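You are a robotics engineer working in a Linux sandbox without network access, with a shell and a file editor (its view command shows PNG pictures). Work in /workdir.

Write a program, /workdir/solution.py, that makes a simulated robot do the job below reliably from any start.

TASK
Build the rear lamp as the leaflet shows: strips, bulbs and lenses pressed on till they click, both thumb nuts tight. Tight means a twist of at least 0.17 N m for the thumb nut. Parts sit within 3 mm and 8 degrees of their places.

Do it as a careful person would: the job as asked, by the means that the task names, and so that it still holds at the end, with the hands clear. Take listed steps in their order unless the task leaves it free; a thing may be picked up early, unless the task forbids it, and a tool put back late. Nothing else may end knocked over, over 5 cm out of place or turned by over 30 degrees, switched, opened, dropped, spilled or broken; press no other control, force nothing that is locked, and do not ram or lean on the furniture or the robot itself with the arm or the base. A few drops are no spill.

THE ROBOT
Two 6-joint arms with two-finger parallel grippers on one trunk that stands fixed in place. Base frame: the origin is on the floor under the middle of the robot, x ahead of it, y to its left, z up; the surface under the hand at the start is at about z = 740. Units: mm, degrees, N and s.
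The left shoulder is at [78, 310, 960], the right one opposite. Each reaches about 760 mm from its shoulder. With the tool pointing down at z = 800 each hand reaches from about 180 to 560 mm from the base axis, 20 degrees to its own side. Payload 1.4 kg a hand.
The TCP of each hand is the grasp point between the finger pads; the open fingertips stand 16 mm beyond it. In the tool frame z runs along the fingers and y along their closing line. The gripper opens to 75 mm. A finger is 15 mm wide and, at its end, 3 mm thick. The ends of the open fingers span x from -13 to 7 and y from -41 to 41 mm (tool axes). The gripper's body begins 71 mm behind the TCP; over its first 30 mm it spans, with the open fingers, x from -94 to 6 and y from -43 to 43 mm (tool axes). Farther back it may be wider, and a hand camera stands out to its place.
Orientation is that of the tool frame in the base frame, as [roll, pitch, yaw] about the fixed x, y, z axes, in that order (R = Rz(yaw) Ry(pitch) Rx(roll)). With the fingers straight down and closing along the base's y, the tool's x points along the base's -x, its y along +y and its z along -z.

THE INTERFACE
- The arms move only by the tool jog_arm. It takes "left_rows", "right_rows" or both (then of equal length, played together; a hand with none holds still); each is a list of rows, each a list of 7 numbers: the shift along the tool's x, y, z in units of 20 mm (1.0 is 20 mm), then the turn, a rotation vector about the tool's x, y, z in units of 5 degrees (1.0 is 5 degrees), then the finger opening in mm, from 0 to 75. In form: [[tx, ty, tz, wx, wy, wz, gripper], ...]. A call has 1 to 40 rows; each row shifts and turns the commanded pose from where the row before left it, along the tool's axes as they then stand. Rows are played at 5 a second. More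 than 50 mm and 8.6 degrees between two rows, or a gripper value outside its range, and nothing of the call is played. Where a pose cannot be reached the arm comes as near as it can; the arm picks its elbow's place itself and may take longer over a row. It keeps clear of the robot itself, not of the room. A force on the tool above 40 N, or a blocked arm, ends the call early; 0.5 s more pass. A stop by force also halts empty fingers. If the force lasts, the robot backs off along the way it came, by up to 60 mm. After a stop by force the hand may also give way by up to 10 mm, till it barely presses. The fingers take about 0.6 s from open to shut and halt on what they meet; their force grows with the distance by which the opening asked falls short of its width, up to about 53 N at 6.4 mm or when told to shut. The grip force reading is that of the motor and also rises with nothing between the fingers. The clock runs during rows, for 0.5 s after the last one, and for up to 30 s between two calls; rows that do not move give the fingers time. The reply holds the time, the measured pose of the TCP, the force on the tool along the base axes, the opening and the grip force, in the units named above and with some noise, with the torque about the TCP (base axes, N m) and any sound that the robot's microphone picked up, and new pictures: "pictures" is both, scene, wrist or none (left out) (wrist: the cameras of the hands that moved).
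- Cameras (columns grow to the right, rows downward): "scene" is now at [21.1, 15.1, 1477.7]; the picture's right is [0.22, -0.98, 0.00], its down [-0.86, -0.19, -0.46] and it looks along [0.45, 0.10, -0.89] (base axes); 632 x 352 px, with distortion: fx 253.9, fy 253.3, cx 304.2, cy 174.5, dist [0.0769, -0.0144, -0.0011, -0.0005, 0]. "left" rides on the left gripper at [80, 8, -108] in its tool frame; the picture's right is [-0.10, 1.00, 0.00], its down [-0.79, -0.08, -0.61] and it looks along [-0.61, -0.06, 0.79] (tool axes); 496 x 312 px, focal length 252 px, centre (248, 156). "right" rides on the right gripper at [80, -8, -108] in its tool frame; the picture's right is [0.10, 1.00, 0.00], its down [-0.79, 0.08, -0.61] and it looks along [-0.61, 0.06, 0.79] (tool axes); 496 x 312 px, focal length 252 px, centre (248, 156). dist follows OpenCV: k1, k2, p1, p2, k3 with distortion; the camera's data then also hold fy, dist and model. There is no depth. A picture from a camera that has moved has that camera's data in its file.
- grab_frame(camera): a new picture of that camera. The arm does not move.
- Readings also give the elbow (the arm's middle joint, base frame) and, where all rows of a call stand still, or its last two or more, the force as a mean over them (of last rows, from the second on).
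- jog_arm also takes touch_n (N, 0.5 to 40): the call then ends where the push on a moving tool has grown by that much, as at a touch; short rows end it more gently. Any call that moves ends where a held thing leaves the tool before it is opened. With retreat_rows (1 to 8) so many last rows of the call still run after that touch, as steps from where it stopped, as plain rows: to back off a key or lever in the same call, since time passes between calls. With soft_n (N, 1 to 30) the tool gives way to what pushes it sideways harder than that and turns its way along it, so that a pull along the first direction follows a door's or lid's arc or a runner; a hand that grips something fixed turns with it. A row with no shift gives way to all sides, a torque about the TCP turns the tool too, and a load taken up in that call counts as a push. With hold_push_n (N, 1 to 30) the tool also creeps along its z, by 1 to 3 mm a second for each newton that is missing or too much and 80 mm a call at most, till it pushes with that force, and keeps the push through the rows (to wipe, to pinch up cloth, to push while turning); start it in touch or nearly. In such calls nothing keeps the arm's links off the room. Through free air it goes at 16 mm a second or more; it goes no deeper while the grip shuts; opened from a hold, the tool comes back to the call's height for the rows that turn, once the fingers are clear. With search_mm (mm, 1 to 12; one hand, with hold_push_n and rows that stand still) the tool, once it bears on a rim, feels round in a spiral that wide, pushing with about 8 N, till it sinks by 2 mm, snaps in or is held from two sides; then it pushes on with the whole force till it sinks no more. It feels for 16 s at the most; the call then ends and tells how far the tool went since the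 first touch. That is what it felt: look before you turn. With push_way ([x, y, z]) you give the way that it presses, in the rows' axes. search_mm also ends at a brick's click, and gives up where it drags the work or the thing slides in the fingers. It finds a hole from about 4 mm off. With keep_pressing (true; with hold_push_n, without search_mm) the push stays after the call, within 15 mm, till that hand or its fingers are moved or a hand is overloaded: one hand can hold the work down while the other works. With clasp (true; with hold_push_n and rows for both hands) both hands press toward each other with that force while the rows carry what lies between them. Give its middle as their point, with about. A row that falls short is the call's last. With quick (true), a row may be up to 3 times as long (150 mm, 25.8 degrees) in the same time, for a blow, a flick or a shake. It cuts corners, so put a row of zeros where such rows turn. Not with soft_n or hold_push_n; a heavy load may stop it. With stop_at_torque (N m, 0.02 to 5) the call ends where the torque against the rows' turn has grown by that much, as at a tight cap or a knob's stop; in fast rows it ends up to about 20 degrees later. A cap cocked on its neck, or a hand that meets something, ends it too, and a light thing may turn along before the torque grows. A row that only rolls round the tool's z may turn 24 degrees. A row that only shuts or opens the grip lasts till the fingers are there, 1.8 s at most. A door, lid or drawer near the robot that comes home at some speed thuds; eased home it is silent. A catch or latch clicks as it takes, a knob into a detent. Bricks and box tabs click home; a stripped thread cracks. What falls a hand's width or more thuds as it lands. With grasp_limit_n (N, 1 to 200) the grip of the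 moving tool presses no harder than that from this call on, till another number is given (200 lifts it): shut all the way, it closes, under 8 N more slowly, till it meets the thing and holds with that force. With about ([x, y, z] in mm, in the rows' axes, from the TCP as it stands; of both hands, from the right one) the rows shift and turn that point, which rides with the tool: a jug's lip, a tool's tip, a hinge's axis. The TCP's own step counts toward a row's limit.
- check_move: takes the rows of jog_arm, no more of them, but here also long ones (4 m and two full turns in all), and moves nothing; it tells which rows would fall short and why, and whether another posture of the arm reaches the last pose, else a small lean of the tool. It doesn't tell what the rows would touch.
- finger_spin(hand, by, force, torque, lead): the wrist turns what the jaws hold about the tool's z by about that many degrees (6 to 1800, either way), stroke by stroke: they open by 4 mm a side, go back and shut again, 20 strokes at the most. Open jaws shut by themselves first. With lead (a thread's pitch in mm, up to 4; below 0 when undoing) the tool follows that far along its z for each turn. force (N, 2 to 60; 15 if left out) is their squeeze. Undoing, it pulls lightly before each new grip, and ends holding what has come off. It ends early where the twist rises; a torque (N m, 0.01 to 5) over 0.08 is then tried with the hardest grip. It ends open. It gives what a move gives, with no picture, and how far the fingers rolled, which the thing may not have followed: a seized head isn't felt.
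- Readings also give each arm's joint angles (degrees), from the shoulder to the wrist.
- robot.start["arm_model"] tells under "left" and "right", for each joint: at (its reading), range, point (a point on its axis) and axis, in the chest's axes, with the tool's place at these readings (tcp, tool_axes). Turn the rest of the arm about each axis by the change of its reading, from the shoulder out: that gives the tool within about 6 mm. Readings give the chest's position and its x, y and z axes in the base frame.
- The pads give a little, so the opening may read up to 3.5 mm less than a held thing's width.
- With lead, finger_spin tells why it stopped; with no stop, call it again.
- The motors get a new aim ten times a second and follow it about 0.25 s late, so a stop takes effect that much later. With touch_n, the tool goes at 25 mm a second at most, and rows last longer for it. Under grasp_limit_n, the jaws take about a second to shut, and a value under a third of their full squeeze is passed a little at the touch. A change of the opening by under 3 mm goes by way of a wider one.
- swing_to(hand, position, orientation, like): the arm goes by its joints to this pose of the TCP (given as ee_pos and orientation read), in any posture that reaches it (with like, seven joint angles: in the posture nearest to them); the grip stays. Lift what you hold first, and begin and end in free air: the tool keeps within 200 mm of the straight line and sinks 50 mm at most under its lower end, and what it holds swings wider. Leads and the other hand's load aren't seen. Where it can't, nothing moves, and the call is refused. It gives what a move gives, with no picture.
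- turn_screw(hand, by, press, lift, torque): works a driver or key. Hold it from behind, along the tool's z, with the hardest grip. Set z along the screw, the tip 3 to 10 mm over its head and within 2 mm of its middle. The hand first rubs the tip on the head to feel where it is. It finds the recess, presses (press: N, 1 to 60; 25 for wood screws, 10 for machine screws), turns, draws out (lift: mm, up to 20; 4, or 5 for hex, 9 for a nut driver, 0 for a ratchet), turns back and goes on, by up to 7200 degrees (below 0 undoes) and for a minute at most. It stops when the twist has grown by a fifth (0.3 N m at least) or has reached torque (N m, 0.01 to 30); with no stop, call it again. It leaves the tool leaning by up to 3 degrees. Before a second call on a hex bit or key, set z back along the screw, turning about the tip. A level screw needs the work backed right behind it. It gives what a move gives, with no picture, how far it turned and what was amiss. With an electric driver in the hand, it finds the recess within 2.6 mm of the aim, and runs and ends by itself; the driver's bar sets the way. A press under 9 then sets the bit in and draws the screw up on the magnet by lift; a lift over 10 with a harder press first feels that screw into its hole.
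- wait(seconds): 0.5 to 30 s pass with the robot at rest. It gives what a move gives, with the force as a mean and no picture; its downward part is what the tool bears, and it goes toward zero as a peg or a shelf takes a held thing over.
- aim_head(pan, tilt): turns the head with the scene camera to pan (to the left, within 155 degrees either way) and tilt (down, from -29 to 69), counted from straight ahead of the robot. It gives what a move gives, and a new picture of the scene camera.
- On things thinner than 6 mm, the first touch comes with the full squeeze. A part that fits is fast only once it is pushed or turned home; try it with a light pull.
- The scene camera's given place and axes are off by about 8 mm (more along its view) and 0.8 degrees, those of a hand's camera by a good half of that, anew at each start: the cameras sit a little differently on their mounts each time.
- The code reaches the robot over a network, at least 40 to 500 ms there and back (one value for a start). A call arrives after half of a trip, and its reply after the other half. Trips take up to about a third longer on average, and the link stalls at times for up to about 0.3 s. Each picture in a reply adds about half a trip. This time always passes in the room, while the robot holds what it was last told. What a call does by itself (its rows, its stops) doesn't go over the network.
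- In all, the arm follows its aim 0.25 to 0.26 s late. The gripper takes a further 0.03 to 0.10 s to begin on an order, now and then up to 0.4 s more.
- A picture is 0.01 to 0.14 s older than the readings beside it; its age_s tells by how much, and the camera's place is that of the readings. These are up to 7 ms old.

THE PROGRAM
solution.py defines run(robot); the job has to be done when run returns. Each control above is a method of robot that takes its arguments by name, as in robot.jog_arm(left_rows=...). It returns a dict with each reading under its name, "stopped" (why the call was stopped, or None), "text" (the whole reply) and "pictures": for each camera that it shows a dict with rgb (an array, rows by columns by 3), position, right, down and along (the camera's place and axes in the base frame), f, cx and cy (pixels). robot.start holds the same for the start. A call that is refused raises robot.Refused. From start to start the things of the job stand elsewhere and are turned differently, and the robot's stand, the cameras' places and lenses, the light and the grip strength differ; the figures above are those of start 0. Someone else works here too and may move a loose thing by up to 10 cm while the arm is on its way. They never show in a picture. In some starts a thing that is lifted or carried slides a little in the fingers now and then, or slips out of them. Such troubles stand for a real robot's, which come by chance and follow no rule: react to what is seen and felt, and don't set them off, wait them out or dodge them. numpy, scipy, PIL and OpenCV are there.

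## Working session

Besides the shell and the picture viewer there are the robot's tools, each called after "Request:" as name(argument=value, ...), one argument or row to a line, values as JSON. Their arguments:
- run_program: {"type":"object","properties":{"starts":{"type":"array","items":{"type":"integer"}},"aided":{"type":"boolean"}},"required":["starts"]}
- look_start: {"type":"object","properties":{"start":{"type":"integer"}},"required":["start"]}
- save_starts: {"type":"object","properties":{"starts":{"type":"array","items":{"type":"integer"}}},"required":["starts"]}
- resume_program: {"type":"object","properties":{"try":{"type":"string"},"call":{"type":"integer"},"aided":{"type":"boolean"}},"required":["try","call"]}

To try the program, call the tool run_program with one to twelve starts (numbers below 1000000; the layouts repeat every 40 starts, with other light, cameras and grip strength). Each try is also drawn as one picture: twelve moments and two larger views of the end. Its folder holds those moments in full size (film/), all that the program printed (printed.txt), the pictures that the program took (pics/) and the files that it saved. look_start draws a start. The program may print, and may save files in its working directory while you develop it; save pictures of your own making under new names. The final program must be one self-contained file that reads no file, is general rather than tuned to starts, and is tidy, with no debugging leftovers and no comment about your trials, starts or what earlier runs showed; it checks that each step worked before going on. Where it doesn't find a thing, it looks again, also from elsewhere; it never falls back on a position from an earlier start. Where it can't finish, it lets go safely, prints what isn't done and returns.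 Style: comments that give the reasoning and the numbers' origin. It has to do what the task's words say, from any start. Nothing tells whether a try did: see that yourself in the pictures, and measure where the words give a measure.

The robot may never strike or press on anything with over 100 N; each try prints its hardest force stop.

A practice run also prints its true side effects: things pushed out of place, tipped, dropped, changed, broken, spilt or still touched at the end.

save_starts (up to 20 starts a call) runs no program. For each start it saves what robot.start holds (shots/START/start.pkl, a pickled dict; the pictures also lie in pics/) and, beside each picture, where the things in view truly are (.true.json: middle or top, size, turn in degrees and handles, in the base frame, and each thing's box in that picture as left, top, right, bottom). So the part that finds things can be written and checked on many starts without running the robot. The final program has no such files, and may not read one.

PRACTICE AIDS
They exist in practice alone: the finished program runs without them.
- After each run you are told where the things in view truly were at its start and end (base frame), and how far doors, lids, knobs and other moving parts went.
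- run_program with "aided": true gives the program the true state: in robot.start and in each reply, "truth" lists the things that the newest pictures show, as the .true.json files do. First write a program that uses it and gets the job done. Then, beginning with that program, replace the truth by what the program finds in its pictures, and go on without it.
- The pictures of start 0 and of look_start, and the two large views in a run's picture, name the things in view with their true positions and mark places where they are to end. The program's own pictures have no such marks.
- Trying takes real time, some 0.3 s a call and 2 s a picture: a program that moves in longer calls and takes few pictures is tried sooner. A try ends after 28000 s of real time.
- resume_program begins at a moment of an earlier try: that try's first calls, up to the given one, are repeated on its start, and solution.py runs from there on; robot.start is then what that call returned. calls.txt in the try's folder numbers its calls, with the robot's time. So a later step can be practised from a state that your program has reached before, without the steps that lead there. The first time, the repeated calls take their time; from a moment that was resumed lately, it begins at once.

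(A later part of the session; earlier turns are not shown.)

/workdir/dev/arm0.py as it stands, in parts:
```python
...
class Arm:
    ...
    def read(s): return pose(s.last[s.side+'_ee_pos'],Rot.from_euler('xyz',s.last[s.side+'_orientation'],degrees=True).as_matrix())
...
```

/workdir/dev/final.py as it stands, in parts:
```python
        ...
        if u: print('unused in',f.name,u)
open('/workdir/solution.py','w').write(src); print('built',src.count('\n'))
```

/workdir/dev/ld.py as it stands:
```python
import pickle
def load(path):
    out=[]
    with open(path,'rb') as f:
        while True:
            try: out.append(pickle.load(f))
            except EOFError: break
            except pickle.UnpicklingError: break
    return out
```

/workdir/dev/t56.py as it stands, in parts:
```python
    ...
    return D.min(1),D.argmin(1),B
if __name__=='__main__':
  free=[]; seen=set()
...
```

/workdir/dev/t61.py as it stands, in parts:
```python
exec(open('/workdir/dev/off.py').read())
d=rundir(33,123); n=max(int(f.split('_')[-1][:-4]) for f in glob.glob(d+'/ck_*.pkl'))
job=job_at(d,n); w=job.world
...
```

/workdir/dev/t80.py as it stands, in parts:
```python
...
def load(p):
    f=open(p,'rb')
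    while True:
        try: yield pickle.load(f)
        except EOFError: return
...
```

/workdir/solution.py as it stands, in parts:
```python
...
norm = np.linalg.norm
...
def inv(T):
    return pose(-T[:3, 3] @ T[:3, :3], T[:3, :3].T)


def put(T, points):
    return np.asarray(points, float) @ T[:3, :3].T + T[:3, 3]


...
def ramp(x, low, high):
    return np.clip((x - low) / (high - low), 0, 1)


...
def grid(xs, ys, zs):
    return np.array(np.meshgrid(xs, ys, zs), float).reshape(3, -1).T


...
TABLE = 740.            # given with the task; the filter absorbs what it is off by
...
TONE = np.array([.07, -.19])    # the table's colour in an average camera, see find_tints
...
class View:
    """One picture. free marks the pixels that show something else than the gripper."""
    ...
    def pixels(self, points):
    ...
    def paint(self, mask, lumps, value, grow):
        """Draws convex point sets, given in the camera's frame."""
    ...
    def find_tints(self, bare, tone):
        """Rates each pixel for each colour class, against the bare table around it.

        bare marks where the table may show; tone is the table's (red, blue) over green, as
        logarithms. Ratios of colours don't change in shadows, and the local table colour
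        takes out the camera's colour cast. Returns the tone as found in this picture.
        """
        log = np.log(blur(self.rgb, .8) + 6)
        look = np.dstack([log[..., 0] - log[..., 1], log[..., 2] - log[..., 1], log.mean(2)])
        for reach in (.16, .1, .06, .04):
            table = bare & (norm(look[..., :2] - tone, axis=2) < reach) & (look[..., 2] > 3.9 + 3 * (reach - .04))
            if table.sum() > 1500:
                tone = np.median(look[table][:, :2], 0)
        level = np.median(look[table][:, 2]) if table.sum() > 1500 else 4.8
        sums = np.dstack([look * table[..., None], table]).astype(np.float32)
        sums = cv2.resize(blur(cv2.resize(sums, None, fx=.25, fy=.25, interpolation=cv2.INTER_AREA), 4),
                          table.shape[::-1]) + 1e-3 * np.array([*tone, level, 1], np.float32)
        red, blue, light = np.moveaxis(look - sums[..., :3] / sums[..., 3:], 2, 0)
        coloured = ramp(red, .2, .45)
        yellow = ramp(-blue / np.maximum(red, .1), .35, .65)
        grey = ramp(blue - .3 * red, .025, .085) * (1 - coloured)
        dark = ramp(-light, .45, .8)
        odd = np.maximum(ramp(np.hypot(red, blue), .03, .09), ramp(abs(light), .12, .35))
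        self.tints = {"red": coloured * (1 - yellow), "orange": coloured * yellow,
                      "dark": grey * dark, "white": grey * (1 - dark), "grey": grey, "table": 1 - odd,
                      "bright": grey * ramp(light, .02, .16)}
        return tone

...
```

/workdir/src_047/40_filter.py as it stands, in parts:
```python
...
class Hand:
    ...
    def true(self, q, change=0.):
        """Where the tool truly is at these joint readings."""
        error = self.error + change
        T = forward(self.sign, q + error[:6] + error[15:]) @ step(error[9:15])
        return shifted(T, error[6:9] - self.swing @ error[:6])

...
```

Request:
run_program(
  starts=[412,413,414,415,416,417,418,419,420,421,422,423],
)

```text
start 412: the program ran to its end; ended at 1505 s after 686 calls; force stops 0; side effects: none; picture: runs/047_start412/film.png
truly, at the start (base frame, mm): lamp housing middle [420.0, 288.0, 764.0], turned -92.0 degrees; reflector cup middle [423.0, 559.0, 747.0], turned -110.0 degrees; reflector cup middle [354.0, 737.0, 747.0], turned -2.0 degrees; reflector cup middle [556.0, -18.0, 747.0], turned 176.0 degrees; reflector cup middle [457.0, -196.0, 747.0], turned -24.0 degrees; bezel middle [273.0, 359.0, 744.0], turned 86.0 degrees; orange bulb middle [496.0, -33.0, 757.0], turned 30.0 degrees; orange lens middle [623.0, 573.0, 760.0], turned 60.0 degrees; red bulb middle [554.0, -73.0, 757.0], turned 139.0 degrees; red lens middle [260.0, 733.0, 760.0], turned -23.0 degrees; white bulb middle [266.0, 85.0, 757.0], turned -150.0 degrees; clear lens middle [546.0, 303.0, 760.0], turned 153.0 degrees; red bulb middle [434.0, 14.0, 763.0], turned 176.0 degrees; red lens middle [472.0, 737.0, 760.0], turned 156.0 degrees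; thumb nut middle [304.0, 40.0, 747.0], turned 7.0 degrees; reflex strip middle [512.0, 604.0, 747.0], turned -113.0 degrees
truly, at the end (base frame, mm): lamp housing middle [420.0, 289.0, 764.0], turned -92.0 degrees; reflector cup middle [437.0, 251.0, 771.0], turned 65.0 degrees; bezel middle [438.0, 287.0, 771.0], turned 88.0 degrees; orange lens middle [442.0, 399.0, 784.0], turned 43.0 degrees; red lens middle [439.0, 325.0, 784.0], turned -162.0 degrees; white bulb middle [437.0, 251.0, 781.0], turned -91.0 degrees; clear lens middle [437.0, 251.0, 784.0], turned 152.0 degrees; red lens middle [434.0, 177.0, 784.0], turned 63.0 degrees; thumb nut middle [432.0, 113.0, 783.0], turned -27.0 degrees; reflex strip middle [382.0, 390.0, 771.0], turned -92.0 degrees; thumb nut middle [444.0, 463.0, 783.0], turned -120.0 degrees; reflex strip middle [375.0, 190.0, 771.0], turned 88.0 degrees
the fingers don't get to the red lens; trying again
The lamp is built.

start 413: the program ran to its end; ended at 1567 s after 743 calls; force stops 0; side effects: none; picture: runs/047_start413/film.png
truly, at the start (base frame, mm): lamp housing middle [488.0, 105.0, 764.0], turned 87.0 degrees; reflector cup middle [672.0, 489.0, 747.0], turned -142.0 degrees; reflector cup middle [625.0, 270.0, 747.0], turned 35.0 degrees; reflector cup middle [332.0, -323.0, 747.0], turned 57.0 degrees; reflector cup middle [413.0, -341.0, 747.0], turned 45.0 degrees; bezel middle [322.0, 130.0, 744.0], turned -98.0 degrees; orange bulb middle [351.0, -106.0, 757.0], turned 101.0 degrees; orange lens middle [627.0, 385.0, 760.0], turned 22.0 degrees; red bulb middle [612.0, -106.0, 757.0], turned 83.0 degrees; red lens middle [325.0, 593.0, 760.0], turned 154.0 degrees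; white bulb middle [381.0, -242.0, 757.0], turned 142.0 degrees; clear lens middle [303.0, 385.0, 760.0], turned 4.0 degrees; red bulb middle [620.0, -28.0, 757.0], turned 37.0 degrees; red lens middle [427.0, 573.0, 760.0], turned -41.0 degrees; thumb nut middle [300.0, -198.0, 747.0], turned -135.0 degrees; reflex strip middle [496.0, 384.0, 747.0], turned 158.0 degrees
truly, at the end (base frame, mm): lamp housing middle [488.0, 105.0, 764.0], turned 87.0 degrees; reflector cup middle [471.0, 143.0, 771.0], turned -159.0 degrees; bezel middle [470.0, 106.0, 771.0], turned -92.0 degrees; orange lens middle [464.0, -5.0, 784.0], turned -17.0 degrees; red lens middle [468.0, 69.0, 784.0], turned 17.0 degrees; white bulb middle [471.0, 143.0, 781.0], turned -94.0 degrees; clear lens middle [471.0, 143.0, 784.0], turned -27.0 degrees; red lens middle [475.0, 217.0, 784.0], turned -103.0 degrees; thumb nut middle [478.0, 281.0, 783.0], turned -95.0 degrees; reflex strip middle [533.0, 203.0, 771.0], turned 88.0 degrees; thumb nut middle [461.0, -69.0, 783.0], turned 58.0 degrees; reflex strip middle [524.0, 4.0, 771.0], turned -92.0 degrees
The lamp is built.

start 414: the program ran to its end; ended at 1479 s after 671 calls; force stops 0; side effects: none; picture: runs/047_start414/film.png
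truly, at the start (base frame, mm): lamp housing middle [385.0, 150.0, 764.0], turned -90.0 degrees; reflector cup middle [536.0, 350.0, 747.0], turned 93.0 degrees; reflector cup middle [545.0, 599.0, 747.0], turned -104.0 degrees; reflector cup middle [534.0, -155.0, 747.0], turned -159.0 degrees; reflector cup middle [305.0, -99.0, 747.0], turned -73.0 degrees; bezel middle [266.0, 135.0, 744.0], turned -93.0 degrees; orange bulb middle [320.0, -279.0, 757.0], turned -113.0 degrees; orange lens middle [523.0, 172.0, 760.0], turned -16.0 degrees; red bulb middle [499.0, -25.0, 757.0], turned 144.0 degrees; red lens middle [214.0, 584.0, 760.0], turned -29.0 degrees; clear lens middle [346.0, 420.0, 760.0], turned -132.0 degrees; red bulb middle [326.0, -183.0, 757.0], turned -119.0 degrees; red lens middle [309.0, 526.0, 760.0], turned 133.0 degrees; thumb nut middle [463.0, -90.0, 747.0], turned -8.0 degrees; reflex strip middle [212.0, 394.0, 747.0], turned -101.0 degrees; thumb nut middle [483.0, 50.0, 747.0], turned -158.0 degrees
truly, at the end (base frame, mm): lamp housing middle [385.0, 151.0, 764.0], turned -90.0 degrees; reflector cup middle [404.0, 113.0, 771.0], turned -130.0 degrees; bezel middle [404.0, 151.0, 771.0], turned -90.0 degrees; orange lens middle [403.0, 261.0, 784.0], turned 56.0 degrees; red lens middle [403.0, 187.0, 784.0], turned -105.0 degrees; white bulb middle [403.0, 114.0, 781.0], turned 91.0 degrees; clear lens middle [403.0, 113.0, 784.0], turned 168.0 degrees; red lens middle [403.0, 39.0, 784.0], turned 42.0 degrees; thumb nut middle [403.0, -24.0, 783.0], turned -30.0 degrees; reflex strip middle [344.0, 251.0, 771.0], turned 90.0 degrees; thumb nut middle [403.0, 326.0, 783.0], turned -70.0 degrees; reflex strip middle [344.0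, 51.0, 771.0], turned 91.0 degrees
The lamp is built.

start 415: the program ran to its end; ended at 1794 s after 822 calls; force stops 0; side effects: none; picture: runs/047_start415/film.png
truly, at the start (base frame, mm): lamp housing middle [501.0, 94.0, 764.0], turned -84.0 degrees; reflector cup middle [547.0, 354.0, 747.0], turned -102.0 degrees; reflector cup middle [610.0, 516.0, 747.0], turned -14.0 degrees; reflector cup middle [631.0, -178.0, 747.0], turned 17.0 degrees; reflector cup middle [557.0, -182.0, 747.0], turned 133.0 degrees; bezel middle [326.0, 87.0, 744.0], turned -97.0 degrees; orange bulb middle [392.0, -210.0, 757.0], turned 48.0 degrees; orange lens middle [466.0, 380.0, 760.0], turned 66.0 degrees; red bulb middle [355.0, -242.0, 757.0], turned 0.0 degrees; red lens middle [647.0, 325.0, 760.0], turned -82.0 degrees; white bulb middle [437.0, -197.0, 757.0], turned -147.0 degrees; clear lens middle [394.0, 493.0, 760.0], turned -140.0 degrees; red bulb middle [413.0, -272.0, 757.0], turned -111.0 degrees; red lens middle [323.0, 369.0, 760.0], turned -89.0 degrees; thumb nut middle [323.0, -179.0, 747.0], turned 48.0 degrees; reflex strip middle [300.0, 504.0, 747.0], turned 123.0 degrees
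truly, at the end (base frame, mm): lamp housing middle [502.0, 94.0, 764.0], turned -85.0 degrees; reflector cup middle [523.0, 59.0, 771.0], turned 36.0 degrees; bezel middle [520.0, 96.0, 771.0], turned -85.0 degrees; orange lens middle [510.0, 207.0, 784.0], turned 42.0 degrees; red lens middle [517.0, 133.0, 784.0], turned -105.0 degrees; white bulb middle [523.0, 59.0, 781.0], turned -87.0 degrees; clear lens middle [523.0, 59.0, 784.0], turned 170.0 degrees; red lens middle [529.0, -15.0, 784.0], turned -155.0 degrees; thumb nut middle [505.0, 270.0, 783.0], turned 66.0 degrees; reflex strip middle [452.0, 191.0, 771.0], turned -85.0 degrees; thumb nut middle [535.0, -78.0, 783.0], turned 93.0 degrees; reflex strip middle [469.0, -9.0, 771.0], turned -85.0 degrees
The lamp is built.

start 416: the program ran to its end; ended at 1992 s after 840 calls; force stops 0; side effects: none; picture: runs/047_start416/film.png
truly, at the start (base frame, mm): lamp housing middle [485.0, 150.0, 764.0], turned -90.0 degrees; reflector cup middle [551.0, 408.0, 747.0], turned -88.0 degrees; reflector cup middle [606.0, 606.0, 747.0], turned -87.0 degrees; reflector cup middle [489.0, -308.0, 747.0], turned -85.0 degrees; bezel middle [318.0, 187.0, 744.0], turned -79.0 degrees; orange bulb middle [589.0, -98.0, 757.0], turned 60.0 degrees; orange lens middle [409.0, 572.0, 760.0], turned -132.0 degrees; red bulb middle [604.0, 158.0, 757.0], turned -2.0 degrees; red lens middle [473.0, 459.0, 760.0], turned 34.0 degrees; white bulb middle [285.0, -160.0, 757.0], turned 124.0 degrees; clear lens middle [318.0, 554.0, 760.0], turned -3.0 degrees; red bulb middle [313.0, -67.0, 757.0], turned 124.0 degrees; red lens middle [577.0, 519.0, 760.0], turned 131.0 degrees;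 thumb nut middle [611.0, -34.0, 747.0], turned -15.0 degrees; reflex strip middle [342.0, 443.0, 747.0], turned -125.0 degrees; thumb nut middle [576.0, -185.0, 747.0], turned 29.0 degrees
truly, at the end (base frame, mm): lamp housing middle [482.0, 152.0, 764.0], turned -90.0 degrees; reflector cup middle [501.0, 115.0, 771.0], turned -41.0 degrees; bezel middle [500.0, 152.0, 771.0], turned -90.0 degrees; orange lens middle [499.0, 263.0, 784.0], turned -177.0 degrees; red lens middle [500.0, 189.0, 784.0], turned 1.0 degrees; white bulb middle [500.0, 115.0, 781.0], turned 90.0 degrees; clear lens middle [500.0, 115.0, 784.0], turned -156.0 degrees; red lens middle [501.0, 41.0, 784.0], turned 88.0 degrees; thumb nut middle [499.0, 327.0, 783.0], turned 57.0 degrees; reflex strip middle [440.0, 251.0, 771.0], turned 90.0 degrees; thumb nut middle [502.0, -23.0, 783.0], turned 11.0 degrees; reflex strip middle [442.0, 51.0, 771.0], turned 90.0 degrees
the orange bulb doesn't go in; trying again
The lamp is built.

start 417: the program ran to its end; ended at 1552 s after 736 calls; force stops 0; side effects: none; picture: runs/047_start417/film.png
truly, at the start (base frame, mm): lamp housing middle [381.0, 243.0, 764.0], turned -88.0 degrees; reflector cup middle [263.0, 557.0, 747.0], turned -178.0 degrees; reflector cup middle [540.0, 636.0, 747.0], turned -120.0 degrees; reflector cup middle [344.0, -229.0, 747.0], turned -16.0 degrees; reflector cup middle [267.0, -173.0, 747.0], turned 122.0 degrees; bezel middle [240.0, 250.0, 744.0], turned -90.0 degrees; orange lens middle [509.0, 488.0, 760.0], turned -110.0 degrees; red bulb middle [552.0, 211.0, 757.0], turned 142.0 degrees; white bulb middle [283.0, 284.0, 757.0], turned -149.0 degrees; clear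 lens middle [532.0, 339.0, 760.0], turned 119.0 degrees; red bulb middle [562.0, 84.0, 757.0], turned 47.0 degrees; red lens middle [358.0, 686.0, 760.0], turned -52.0 degrees; thumb nut middle [499.0, 215.0, 747.0], turned -9.0 degrees; reflex strip middle [346.0, 555.0, 747.0], turned -45.0 degrees; thumb nut middle [212.0, 32.0, 747.0], turned -130.0 degrees; reflex strip middle [195.0, -145.0, 747.0], turned 72.0 degrees
truly, at the end (base frame, mm): lamp housing middle [380.0, 243.0, 764.0], turned -89.0 degrees; reflector cup middle [399.0, 207.0, 771.0], turned 64.0 degrees; bezel middle [398.0, 244.0, 771.0], turned -89.0 degrees; orange lens middle [396.0, 355.0, 784.0], turned -124.0 degrees; red lens middle [397.0, 281.0, 784.0], turned -53.0 degrees; white bulb middle [399.0, 207.0, 781.0], turned -89.0 degrees; clear lens middle [399.0, 207.0, 784.0], turned 107.0 degrees; red lens middle [401.0, 133.0, 784.0], turned -125.0 degrees; thumb nut middle [394.0, 419.0, 783.0], turned -11.0 degrees; reflex strip middle [337.0, 342.0, 771.0], turned 91.0 degrees; thumb nut middle [402.0, 69.0, 783.0], turned -130.0 degrees; reflex strip middle [342.0, 142.0, 771.0], turned -89.0 degrees
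The lamp is built.

start 418: the program ran to its end; ended at 1692 s after 765 calls; force stops 0; side effects: none; picture: runs/047_start418/film.png
truly, at the start (base frame, mm): lamp housing middle [432.0, 188.0, 764.0], turned -88.0 degrees; reflector cup middle [580.0, 437.0, 747.0], turned 88.0 degrees; reflector cup middle [328.0, 465.0, 747.0], turned 101.0 degrees; reflector cup middle [354.0, -89.0, 747.0], turned -135.0 degrees; reflector cup middle [525.0, -74.0, 747.0], turned -82.0 degrees; bezel middle [290.0, 200.0, 744.0], turned -90.0 degrees; orange bulb middle [481.0, -131.0, 757.0], turned 28.0 degrees; orange lens middle [519.0, 528.0, 760.0], turned 156.0 degrees; red bulb middle [254.0, -15.0, 757.0], turned 31.0 degrees; red lens middle [419.0, 529.0, 760.0], turned 4.0 degrees; white bulb middle [560.0, 102.0, 757.0], turned 106.0 degrees; clear lens middle [571.0, 283.0, 760.0], turned 31.0 degrees; red bulb middle [629.0, -99.0, 757.0], turned -52.0 degrees; red lens middle [429.0, 638.0, 760.0], turned -84.0 degrees; thumb nut middle [545.0, -185.0, 747.0], turned -65.0 degrees; reflex strip middle [351.0, 596.0, 747.0], turned 85.0 degrees
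truly, at the end (base frame, mm): lamp housing middle [432.0, 188.0, 764.0], turned -88.0 degrees; reflector cup middle [450.0, 152.0, 771.0], turned -22.0 degrees; bezel middle [450.0, 190.0, 771.0], turned -88.0 degrees; orange lens middle [446.0, 300.0, 784.0], turned 21.0 degrees; red lens middle [448.0, 226.0, 784.0], turned -40.0 degrees; white bulb middle [451.0, 152.0, 781.0], turned 94.0 degrees; clear lens middle [451.0, 152.0, 784.0], turned -105.0 degrees; red lens middle [453.0, 78.0, 784.0], turned -158.0 degrees; thumb nut middle [455.0, 14.0, 783.0], turned -85.0 degrees; reflex strip middle [394.0, 87.0, 771.0], turned -88.0 degrees; thumb nut middle [444.0, 364.0, 783.0], turned 29.0 degrees; reflex strip middle [387.0, 287.0, 771.0], turned -88.0 degrees
the strip isn't where it was; trying again
the strip isn't where it was; trying again
The lamp is built.

start 419: the program ran to its end; ended at 1786 s after 734 calls; force stops 0; side effects: none; picture: runs/047_start419/film.png
truly, at the start (base frame, mm): lamp housing middle [485.0, 100.0, 764.0], turned -90.0 degrees; reflector cup middle [782.0, 305.0, 747.0], turned -43.0 degrees; reflector cup middle [614.0, 266.0, 747.0], turned 167.0 degrees; reflector cup middle [619.0, -385.0, 747.0], turned -72.0 degrees; reflector cup middle [556.0, -156.0, 747.0], turned 39.0 degrees; bezel middle [311.0, 131.0, 744.0], turned -96.0 degrees; orange bulb middle [294.0, -192.0, 757.0], turned -117.0 degrees; orange lens middle [615.0, 126.0, 760.0], turned -131.0 degrees; red bulb middle [262.0, 153.0, 757.0], turned 156.0 degrees; red lens middle [658.0, 555.0, 760.0], turned -72.0 degrees; white bulb middle [668.0, -204.0, 757.0], turned 175.0 degrees; clear lens middle [540.0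, 474.0, 760.0], turned -45.0 degrees; red bulb middle [628.0, -26.0, 757.0], turned -48.0 degrees; red lens middle [311.0, 370.0, 760.0], turned 172.0 degrees; thumb nut middle [397.0, -2.0, 747.0], turned 176.0 degrees; reflex strip middle [317.0, 531.0, 747.0], turned 90.0 degrees
truly, at the end (base frame, mm): lamp housing middle [486.0, 101.0, 764.0], turned -90.0 degrees; reflector cup middle [504.0, 64.0, 771.0], turned -13.0 degrees; bezel middle [504.0, 101.0, 771.0], turned -91.0 degrees; orange lens middle [505.0, 212.0, 784.0], turned -132.0 degrees; red lens middle [505.0, 138.0, 784.0], turned -179.0 degrees; white bulb middle [504.0, 64.0, 781.0], turned -95.0 degrees; clear lens middle [504.0, 64.0, 784.0], turned -88.0 degrees; red lens middle [504.0, -10.0, 784.0], turned 21.0 degrees; thumb nut middle [505.0, 276.0, 783.0], turned 130.0 degrees; reflex strip middle [446.0, 201.0, 771.0], turned -91.0 degrees; thumb nut middle [503.0, -74.0, 783.0], turned -176.0 degrees; reflex strip middle [445.0, 1.0, 771.0], turned 90.0 degrees
the cup isn't where it was; trying again
the cup isn't where it was; trying again
The lamp is built.

start 420: the program ran to its end; ended at 2064 s after 938 calls; force stops 0; side effects: none; picture: runs/047_start420/film.png
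truly, at the start (base frame, mm): lamp housing middle [378.0, 191.0, 764.0], turned -93.0 degrees; reflector cup middle [417.0, 610.0, 747.0], turned -162.0 degrees; reflector cup middle [519.0, 308.0, 747.0], turned 106.0 degrees; reflector cup middle [456.0, -135.0, 747.0], turned -150.0 degrees; reflector cup middle [222.0, -205.0, 747.0], turned -43.0 degrees; bezel middle [257.0, 206.0, 744.0], turned -90.0 degrees; orange bulb middle [511.0, -12.0, 757.0], turned -86.0 degrees; orange lens middle [519.0, 418.0, 760.0], turned -151.0 degrees; red bulb middle [542.0, 103.0, 757.0], turned 18.0 degrees; red lens middle [208.0, 624.0, 760.0], turned -51.0 degrees; clear lens middle [225.0, 532.0, 760.0], turned 4.0 degrees; red bulb middle [541.0, -147.0, 757.0], turned 0.0 degrees; red lens middle [430.0, 456.0, 760.0], turned -106.0 degrees; thumb nut middle [480.0, 182.0, 747.0], turned -98.0 degrees; reflex strip middle [325.0, 504.0, 747.0], turned -16.0 degrees; thumb nut middle [483.0, 103.0, 747.0], turned 70.0 degrees
truly, at the end (base frame, mm): lamp housing middle [378.0, 191.0, 764.0], turned -93.0 degrees; reflector cup middle [393.0, 153.0, 771.0], turned -106.0 degrees; bezel middle [396.0, 190.0, 771.0], turned -94.0 degrees; orange lens middle [403.0, 301.0, 784.0], turned 132.0 degrees; red lens middle [398.0, 227.0, 784.0], turned -141.0 degrees; white bulb middle [394.0, 153.0, 781.0], turned 88.0 degrees; clear lens middle [394.0, 153.0, 784.0], turned -72.0 degrees; red lens middle [389.0, 79.0, 784.0], turned -159.0 degrees; thumb nut middle [406.0, 365.0, 783.0], turned -105.0 degrees; reflex strip middle [343.0, 294.0, 771.0], turned 86.0 degrees; thumb nut middle [386.0, 16.0, 783.0], turned 4.0 degrees; reflex strip middle [331.0,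 94.0, 771.0], turned -93.0 degrees
the white bulb isn't where it was; trying again
The lamp is built.

start 421: the program ran to its end; ended at 1616 s after 712 calls; force stops 0; side effects: none; picture: runs/047_start421/film.png
truly, at the start (base frame, mm): lamp housing middle [420.0, 253.0, 764.0], turned -84.0 degrees; reflector cup middle [369.0, 605.0, 747.0], turned -166.0 degrees; reflector cup middle [666.0, 487.0, 747.0], turned 34.0 degrees; reflector cup middle [283.0, 6.0, 747.0], turned 149.0 degrees; reflector cup middle [335.0, -71.0, 747.0], turned -140.0 degrees; bezel middle [253.0, 264.0, 744.0], turned -90.0 degrees; orange bulb middle [214.0, -92.0, 757.0], turned -38.0 degrees; orange lens middle [555.0, 709.0, 760.0], turned -150.0 degrees; red bulb middle [533.0, 165.0, 757.0], turned 128.0 degrees; red lens middle [346.0, 508.0, 760.0], turned -10.0 degrees; white bulb middle [411.0, -138.0, 763.0], turned 117.0 degrees; clear lens middle [280.0, 601.0, 760.0], turned 75.0 degrees; red lens middle [565.0, 400.0, 760.0], turned -156.0 degrees; thumb nut middle [346.0, -171.0, 747.0], turned -89.0 degrees; reflex strip middle [439.0, 740.0, 747.0], turned -53.0 degrees; thumb nut middle [615.0, 196.0, 747.0], turned 150.0 degrees
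truly, at the end (base frame, mm): lamp housing middle [422.0, 254.0, 764.0], turned -84.0 degrees; reflector cup middle [445.0, 219.0, 771.0], turned -161.0 degrees; bezel middle [440.0, 257.0, 771.0], turned -84.0 degrees; orange lens middle [429.0, 367.0, 784.0], turned 96.0 degrees; red lens middle [437.0, 293.0, 784.0], turned -48.0 degrees; white bulb middle [444.0, 219.0, 781.0], turned 96.0 degrees; clear lens middle [444.0, 219.0, 784.0], turned 4.0 degrees; red lens middle [452.0, 146.0, 784.0], turned 58.0 degrees; thumb nut middle [458.0, 82.0, 783.0], turned -85.0 degrees; reflex strip middle [372.0, 350.0, 771.0], turned -84.0 degrees; thumb nut middle [423.0, 430.0, 783.0], turned 151.0 degrees; reflex strip middle [392.0, 151.0, 771.0], turned 96.0 degrees
The lamp is built.

start 422: the program ran to its end; ended at 2415 s after 873 calls; force stops 0; side effects: none; picture: runs/047_start422/film.png
truly, at the start (base frame, mm): lamp housing middle [474.0, 131.0, 764.0], turned -91.0 degrees; reflector cup middle [646.0, 322.0, 747.0], turned -176.0 degrees; reflector cup middle [733.0, 395.0, 747.0], turned -135.0 degrees; reflector cup middle [395.0, -113.0, 747.0], turned -71.0 degrees; reflector cup middle [322.0, -296.0, 747.0], turned -51.0 degrees; bezel middle [294.0, 108.0, 744.0], turned -93.0 degrees; orange bulb middle [416.0, -401.0, 757.0], turned 137.0 degrees; orange lens middle [344.0, 567.0, 760.0], turned 19.0 degrees; red bulb middle [369.0, 133.0, 757.0], turned 57.0 degrees; red lens middle [394.0, 465.0, 760.0], turned 9.0 degrees; white bulb middle [474.0, -384.0, 757.0], turned 85.0 degrees; clear lens middle [637.0, 141.0, 760.0], turned -102.0 degrees; red bulb middle [584.0, -208.0, 757.0], turned -42.0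 degrees; red lens middle [677.0, 494.0, 760.0], turned -99.0 degrees; reflex strip middle [337.0, 372.0, 747.0], turned -15.0 degrees; thumb nut middle [654.0, 50.0, 747.0], turned 94.0 degrees
truly, at the end (base frame, mm): lamp housing middle [475.0, 131.0, 764.0], turned -91.0 degrees; reflector cup middle [494.0, 242.0, 771.0], turned 167.0 degrees; reflector cup middle [492.0, 93.0, 771.0], turned 104.0 degrees; reflector cup middle [493.0, 168.0, 771.0], turned -41.0 degrees; reflector cup middle [492.0, 20.0, 771.0], turned -7.0 degrees; bezel middle [294.0, 108.0, 744.0], turned -93.0 degrees; orange bulb middle [494.0, 242.0, 781.0], turned 88.0 degrees; orange lens middle [344.0, 567.0, 760.0], turned 19.0 degrees; red bulb middle [493.0, 168.0, 781.0], turned 86.0 degrees; red lens middle [394.0, 465.0, 760.0], turned 9.0 degrees; white bulb middle [492.0, 94.0, 781.0], turned 90.0 degrees; clear lens middle [637.0, 141.0, 760.0], turned -102.0 degrees; red bulb middle [492.0, 20.0, 781.0], turned -90.0 degrees; red lens middle [677.0, 494.0, 760.0], turned -99.0 degrees; thumb nut middle [644.0, -233.0, 747.0], turned 87.0 degrees; reflex strip middle [435.0, 231.0, 771.0], turned -91.0 degrees
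the orange bulb isn't where it was; trying again
the fingers don't get to the orange bulb; trying again
the fingers don't get to the orange bulb; trying again
the fingers don't get to the orange bulb; trying again
the white bulb doesn't go in; trying again
no orange lens is to be seen; trying again
no orange lens is to be seen; trying again
no orange lens is to be seen; trying again
no orange lens is to be seen; trying again
no orange lens is to be seen; trying again
Giving up: no orange lens is to be seen.
Not done: orange lens, red lens, white lens, red lens, bezel, nut, nut, a nut isn't tight, a nut isn't tight.

start 423: the program ran to its end; ended at 1652 s after 740 calls; force stops 0; side effects: none; picture: runs/047_start423/film.png
truly, at the start (base frame, mm): lamp housing middle [424.0, 159.0, 764.0], turned -92.0 degrees; reflector cup middle [519.0, 484.0, 747.0], turned 39.0 degrees; reflector cup middle [439.0, 566.0, 747.0], turned 128.0 degrees; reflector cup middle [598.0, -56.0, 747.0], turned -126.0 degrees; reflector cup middle [378.0, -179.0, 747.0], turned 145.0 degrees; bezel middle [300.0, 160.0, 744.0], turned -89.0 degrees; orange bulb middle [271.0, -57.0, 757.0], turned -178.0 degrees; orange lens middle [606.0, 541.0, 760.0], turned -67.0 degrees; red bulb middle [237.0, 110.0, 757.0], turned 143.0 degrees; red lens middle [581.0, 258.0, 760.0], turned 104.0 degrees; white bulb middle [529.0, -7.0, 757.0], turned 137.0 degrees; clear lens middle [285.0, 428.0, 760.0], turned -115.0 degrees; red lens middle [339.0, 624.0, 760.0], turned -119.0 degrees; thumb nut middle [272.0, -133.0, 747.0], turned 86.0 degrees; reflex strip middle [394.0, 466.0, 747.0], turned -75.0 degrees; thumb nut middle [537.0, -168.0, 747.0], turned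 -37.0 degrees
truly, at the end (base frame, mm): lamp housing middle [426.0, 159.0, 764.0], turned -92.0 degrees; reflector cup middle [443.0, 120.0, 771.0], turned -128.0 degrees; bezel middle [444.0, 159.0, 771.0], turned -93.0 degrees; orange lens middle [449.0, 269.0, 784.0], turned -97.0 degrees; red lens middle [446.0, 195.0, 784.0], turned -18.0 degrees; white bulb middle [443.0, 121.0, 781.0], turned 88.0 degrees; clear lens middle [443.0, 121.0, 784.0], turned -162.0 degrees; red lens middle [439.0, 47.0, 784.0], turned 159.0 degrees; thumb nut middle [452.0, 333.0, 783.0], turned 55.0 degrees; reflex strip middle [390.0, 260.0, 771.0], turned 87.0 degrees; thumb nut middle [437.0, -17.0, 783.0], turned -61.0 degrees; reflex strip middle [381.0, 61.0, 771.0], turned -93.0 degrees
The lamp is built.
```

```bash
cd /workdir; d=runs/047_start422; ls $d; ls $d/pics | head -40 | tr '\n' ' '; ls $d/pics/*.png | wc -l; cat $d/pics/$(ls $d/pics | grep left.json | sed -n 8p); tail -3 $d/calls.txt; ls -lt runs | head -14; sed -n 1,30p dev/common.py
```

```text
calls.txt
film
film.png
pics
printed.txt
solution.py
000_left.json 000_left.png 000_right.json 000_right.png 000_scene.json 000_scene.png 004_scene.json 004_scene.png 005_scene.json 005_scene.png 006_left.json 006_left.png 007_left.json 007_left.png 008_left.json 008_left.png 010_left.json 010_left.png 011_left.json 011_left.png 013_left.json 013_left.png 014_left.json 014_left.png 016_left.json 016_left.png 017_left.json 017_left.png 019_left.json 019_left.png 020_left.json 020_left.png 022_left.json 022_left.png 024_left.json 024_left.png 025_left.json 025_left.png 027_left.json 027_left.png 508
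{"position": [272.3, 278.5, 942.0], "right": [0.2116, 0.9757, 0.0571], "down": [0.4254, -0.1446, 0.8933], "along": [0.8799, -0.1648, -0.4457], "f": 252.4, "cx": 248.0, "cy": 156.0, "age_s": 0.024}871 2410.7 s jog_arm
872 2412.3 s jog_arm
873 2415.0 s jog_arm
total 524
drwxr-xr-x 4 agent agent 4096 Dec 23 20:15 047_start420
drwxr-xr-x 4 agent agent 4096 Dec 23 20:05 047_start416
drwxr-xr-x 4 agent agent 4096 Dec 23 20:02 047_start419
drwxr-xr-x 4 agent agent 4096 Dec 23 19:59 047_start415
drwxr-xr-x 4 agent agent 4096 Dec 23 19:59 047_start423
drwxr-xr-x 4 agent agent 4096 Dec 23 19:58 047_start422
drwxr-xr-x 4 agent agent 4096 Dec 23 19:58 047_start421
drwxr-xr-x 4 agent agent 4096 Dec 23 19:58 047_start418
drwxr-xr-x 4 agent agent 4096 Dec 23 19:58 047_start417
drwxr-xr-x 4 agent agent 4096 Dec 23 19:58 047_start413
drwxr-xr-x 4 agent agent 4096 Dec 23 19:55 047_start412
drwxr-xr-x 4 agent agent 4096 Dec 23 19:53 047_start414
drwxr-xr-x 4 agent agent 4096 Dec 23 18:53 046_start405
import numpy as np, cv2, pickle, glob, json, sys, os
from scipy.spatial.transform import Rotation as Rot
from ld import load
np.set_printoptions(precision=2,suppress=True,linewidth=170)
def pics(run,cam=None):
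    out=[]
    for n,name,kw,r in load(f'/workdir/runs/{run}/log.pkl'):
        if r is None: continue
        for c,p in r['pictures'].items():
            if cam is None or c==cam: out.append((n,c,p,r))
    return out
def bgr(p,rot=True,gam=1):
    im=p['rgb'][...,::-1] if isinstance(p,dict) else p[...,::-1]
    if gam!=1: im=(255*(im/255.)**gam).astype(np.uint8)
    return np.ascontiguousarray(im[::-1,::-1] if rot else im)
def grid(ims,cols):
    ims=list(ims)
    H=max(i.shape[0] for i in ims);W=max(i.shape[1] for i in ims)
    ims=[cv2.copyMakeBorder(i,0,H-i.shape[0],0,W-i.shape[1],0) for i in ims]
    while len(ims)%cols: ims.append(np.zeros_like(ims[0]))
    return np.vstack([np.hstack(ims[i:i+cols]) for i in range(0,len(ims),cols)])
def up(im,k): return cv2.resize(im,None,fx=k,fy=k,interpolation=cv2.INTER_CUBIC)
def label(im,t):
    im=im.copy(); cv2.putText(im,str(t),(3,13),0,0.45,(0,255,255),1); return im
```

View /workdir/runs/047_start422/film.png

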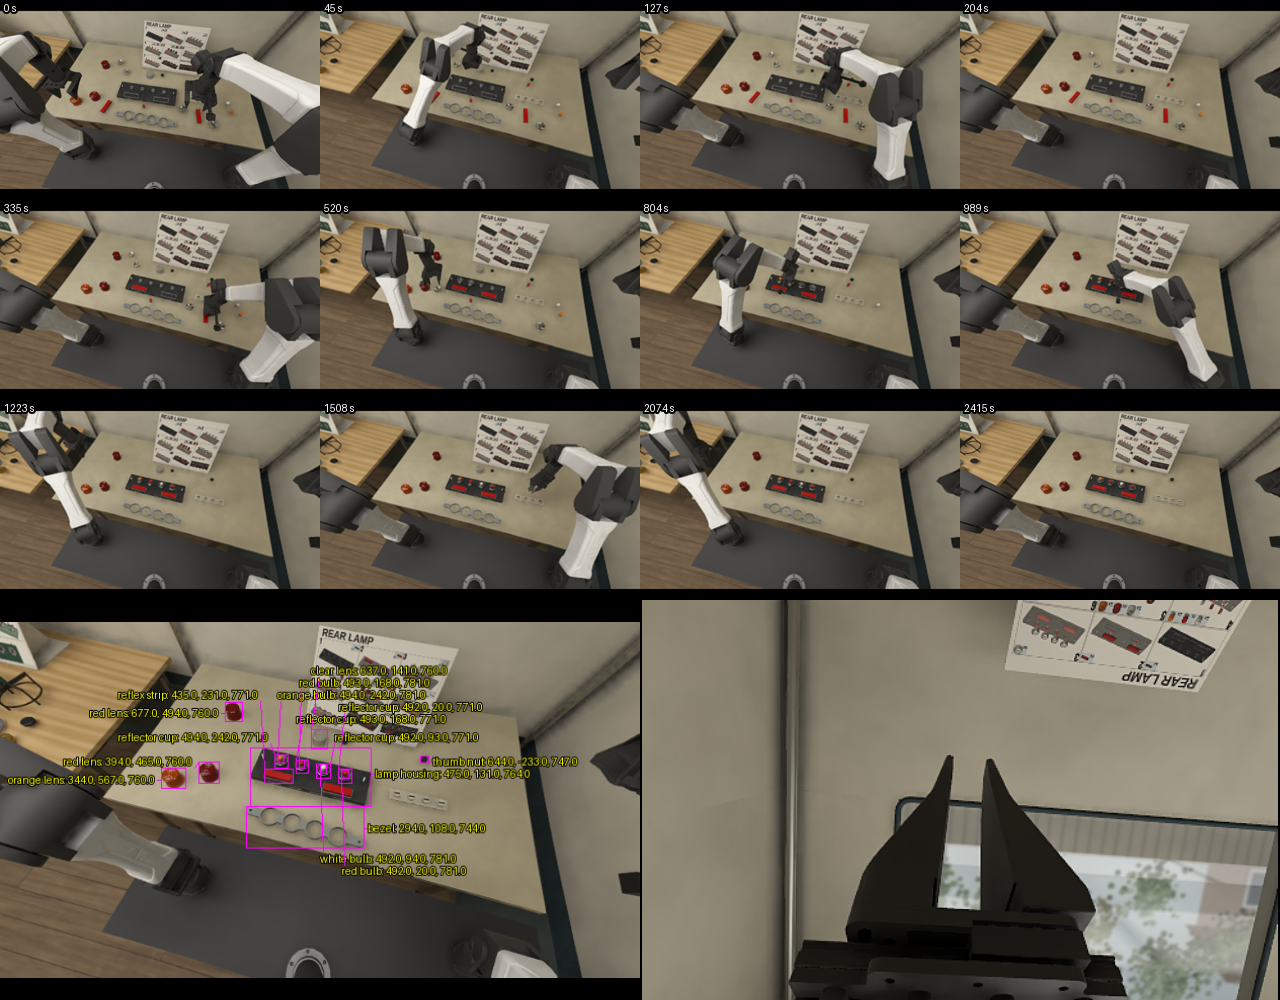

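```bash
cd /workdir; cat > dev/t81.py <<'E'
import sys,json,glob,cv2,numpy as np
src=open('/workdir/solution.py').read().replace("        coloured = ramp(red, .2, .45)\n","        coloured = ramp(red, .2, .45)\n        self.red,self.blue=red,blue\n")
exec(src)
np.set_printoptions(precision=2,suppress=True,linewidth=170)
def views(d,cam,limit=999):
    tone=TONE
    for f in sorted(glob.glob(f'{d}/pics/*_{cam}.png'),key=lambda f:int(f.split('/')[-1].split('_')[0]))[:limit]:
        p=json.load(open(f[:-4]+'.json')); p['rgb']=cv2.imread(f)[...,::-1]
        v=View(p); bare=np.zeros_like(v.free); v.paint(bare,[put(inv(v.given),grid((220,700),(-400,700),[TABLE]))],1,0)
        tone=v.find_tints(bare>0,tone); v.tone=tone
        yield f,v
def blob(v,at):
    c=put(inv(v.given),at); u=v.pixels(c)
    if c[2]<80 or norm(c)>450 or not(25<u[0]<470 and 25<u[1]<290): return
    n,lab,st,cen=cv2.connectedComponentsWithStats((v.red>.3).astype(np.uint8))
    area=(26*252/c[2])**2*3.14
    C=[i for i in range(1,n) if .5*area<st[i,4]<2.5*area and norm(cen[i]-u)<40*252/c[2]]
    if C: return lab==C[0],cen[C[0]]
if __name__=='__main__':
    ims=[]
    for f,v in views('/workdir/runs/047_start422','left',110):
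        out=''
        for name,at in (('orange',(344,567,760)),('red',(394,465,760))):
            b=blob(v,at)
            if b:
                m,c=b; out+=f" {name} red {np.median(v.red[m]):.2f} ratio {np.percentile(-v.blue[m]/v.red[m],[20,50,80])} or {v.tints['orange'][m].mean():.2f}"
                if name=='orange' and len(ims)<6: ims.append(np.hstack([v.rgb[...,::-1],np.dstack([v.tints['white'],v.tints['orange'],v.tints['red']])*255]))
        if out: print(f[-12:],v.tone,out)
    cv2.imwrite('/workdir/dev/v/a.png',np.vstack(ims[:3]))
E
python dev/t81.py | head -30
```

```text
000_left.png [ 0.08 -0.19]  orange red 0.63 ratio [0.06 0.63 1.01] or 0.59 red red 0.93 ratio [-0.09 -0.03  0.01] or 0.00
017_left.png [ 0.08 -0.19]  orange red 0.67 ratio [0.14 0.53 0.92] or 0.53 red red 0.91 ratio [-0.12 -0.02  0.01] or 0.00
019_left.png [ 0.08 -0.19]  orange red 0.76 ratio [0.14 0.65 0.88] or 0.61 red red 0.91 ratio [-0.1  -0.01  0.02] or 0.00
022_left.png [ 0.08 -0.19]  orange red 0.67 ratio [0.04 0.58 0.79] or 0.54 red red 0.71 ratio [-0.17 -0.05 -0.01] or 0.00
025_left.png [ 0.08 -0.19]  orange red 0.67 ratio [0.43 0.77 1.21] or 0.73 red red 1.12 ratio [-0.06 -0.02 -0.  ] or 0.00
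087_left.png [ 0.08 -0.19]  orange red 0.69 ratio [0.37 0.78 1.39] or 0.71 red red 1.08 ratio [-0.07 -0.02 -0.01] or 0.00
088_left.png [ 0.08 -0.2 ]  orange red 0.62 ratio [0.09 0.5  1.16] or 0.49
089_left.png [ 0.08 -0.19]  orange red 0.74 ratio [0.25 0.68 0.97] or 0.62 red red 0.79 ratio [-0.16 -0.03  0.01] or 0.00
098_left.png [ 0.08 -0.19]  red red 0.81 ratio [-0.05  0.01  0.68] or 0.27
099_left.png [ 0.08 -0.19]  orange red 0.62 ratio [-0.04  0.5   0.81] or 0.48
109_left.png [ 0.08 -0.19]  orange red 0.68 ratio [0.23 0.55 0.89] or 0.55 red red 0.74 ratio [-0.28 -0.06  0.02] or 0.00
112_left.png [ 0.08 -0.19]  red red 0.84 ratio [-0.04  0.03  0.67] or 0.28
114_left.png [ 0.08 -0.19]  orange red 0.70 ratio [0.1  0.6  0.83] or 0.56 red red 0.81 ratio [-0.11 -0.03  0.  ] or 0.00
115_left.png [ 0.08 -0.19]  orange red 0.65 ratio [0.42 0.69 1.05] or 0.70 red red 1.11 ratio [-0.05 -0.03 -0.01] or 0.00
116_left.png [ 0.08 -0.2 ]  red red 1.07 ratio [-0.07 -0.02 -0.  ] or 0.00
117_left.png [ 0.08 -0.19]  red red 1.07 ratio [-0.07 -0.03 -0.01] or 0.00
181_left.png [ 0.08 -0.2 ]  red red 1.09 ratio [-0.05 -0.01  0.02] or 0.00
190_left.png [ 0.08 -0.2 ]  red red 1.06 ratio [-0.06 -0.01  0.02] or 0.00
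191_left.png [ 0.08 -0.19]  red red 0.91 ratio [-0.11 -0.03 -0.  ] or 0.00
193_left.png [ 0.08 -0.19]  red red 1.02 ratio [-0.06 -0.02  0.  ] or 0.00
242_left.png [ 0.08 -0.2 ]  red red 1.10 ratio [-0.04 -0.    0.01] or 0.00
251_left.png [ 0.08 -0.2 ]  red red 1.11 ratio [-0.04 -0.    0.02] or 0.00
252_left.png [ 0.08 -0.19]  red red 0.89 ratio [-0.12 -0.03 -0.  ] or 0.00
254_left.png [ 0.08 -0.19]  red red 1.00 ratio [-0.07 -0.03 -0.  ] or 0.00
366_left.png [ 0.08 -0.19]  red red 0.97 ratio [-0.02  0.01  0.49] or 0.19
367_left.png [ 0.08 -0.19]  red red 0.98 ratio [-0.03  0.    0.07] or 0.11
379_left.png [ 0.08 -0.19]  red red 0.92 ratio [-0.02  0.02  0.74] or 0.30
593_left.png [ 0.08 -0.2 ]  orange red 0.73 ratio [0.25 0.68 1.06] or 0.62 red red 0.81 ratio [-0.2  -0.04  0.01] or 0.00
594_left.png [ 0.08 -0.19]  orange red 0.67 ratio [0.27 0.67 0.84] or 0.60 red red 0.68 ratio [-0.22 -0.05  0.  ] or 0.00
600_left.png [ 0.08 -0.19]  orange red 0.76 ratio [0.17 0.64 0.86] or 0.61 red red 0.93 ratio [-0.07 -0.01  0.03] or 0.00[ WARN:0@5.522] global loadsave.cpp:1063 imwrite_ Unsupported depth image for selected encoder is fallbacked to CV_8U.
```

View /workdir/dev/v/a.png

```text
The path /workdir/dev/v/a.png does not exist. Please provide a valid path.
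```

```bash
cd /workdir; ls -d v dev/v 2>&1; sed -i 's#/workdir/dev/v/a.png#/workdir/v/a.png#' dev/t81.py; cat > dev/t82.py <<'E'
from t81 import *
import collections,pickle
from ld import load
# per run and class: how orange the coloured pixels of each loose part are, in the first 130 calls
S=collections.defaultdict(list)
for d in sorted(glob.glob('/workdir/runs/04[36]_*')):
    try:
        ck=min(glob.glob(d+'/ck_*.pkl'),key=lambda f:int(f.split('_')[-1][:-4]))
    except ValueError: continue
    n0=int(ck.split('_')[-1][:-4]); start=int(d.split('start')[1])
    T={}
    for f in glob.glob(f'/workdir/shots/{start%40}/**/*.true.json',recursive=True):
        j=json.load(open(f)); j=j if isinstance(j,list) else j.get('things',j)
        for t in j:
            if t['name'].split()[0] in('red','orange','reflex'): T[tuple(np.round(t['centre']))]=t['name']
    R=collections.defaultdict(list)
    for cam in('left','right'):
        for f,v in views(d,cam,22):
            if int(f.split('/')[-1].split('_')[0])>n0*1.5+12: break
            n,lab,st,cen=cv2.connectedComponentsWithStats((v.red>.3).astype(np.uint8))
            for at,name in T.items():
                c=put(inv(v.given),at); u=v.pixels(c)
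                if c[2]<80 or norm(c)>450 or not(25<u[0]<470 and 25<u[1]<290): continue
                area=(26 if 'bulb' not in name else 9)**2*(252/c[2])**2*3.14
                C=[i for i in range(1,n) if .5*area<st[i,4]<2.2*area and norm(cen[i]-u)<28*252/c[2]]
                if len(C)==1: m=lab==C[0]; R[name].append(np.percentile(-v.blue[m]/v.red[m],[15,50,85]))
    for k,x in R.items(): S[k].append((start,np.median(x,0)))
for k,x in S.items():
    a=np.array([m for _,m in x]); print(k,len(a),'min',a.min(0),'median',np.median(a,0),'max',a.max(0))
E
cd dev; python t82.py; python t81.py >/dev/null 2>&1
```

```text
ls: cannot access 'dev/v': No such file or directory
v
orange lens 22 min [0.09 0.61 1.06] median [0.4  0.76 1.19] max [0.59 1.03 1.45]
red lens 23 min [-0.27 -0.04 -0.  ] median [-0.13 -0.03  0.02] max [-0.07 -0.01  0.04]
reflex strip 24 min [-0.26 -0.21 -0.05] median [-0.12 -0.03  0.04] max [-0.01  0.03  0.08]
orange bulb 21 min [0.85 1.19 1.65] median [1.09 1.62 2.04] max [1.21 1.81 2.48]
red bulb 24 min [-0.1  -0.    0.04] median [-0.06  0.01  0.06] max [-0.04  0.02  0.08]
```

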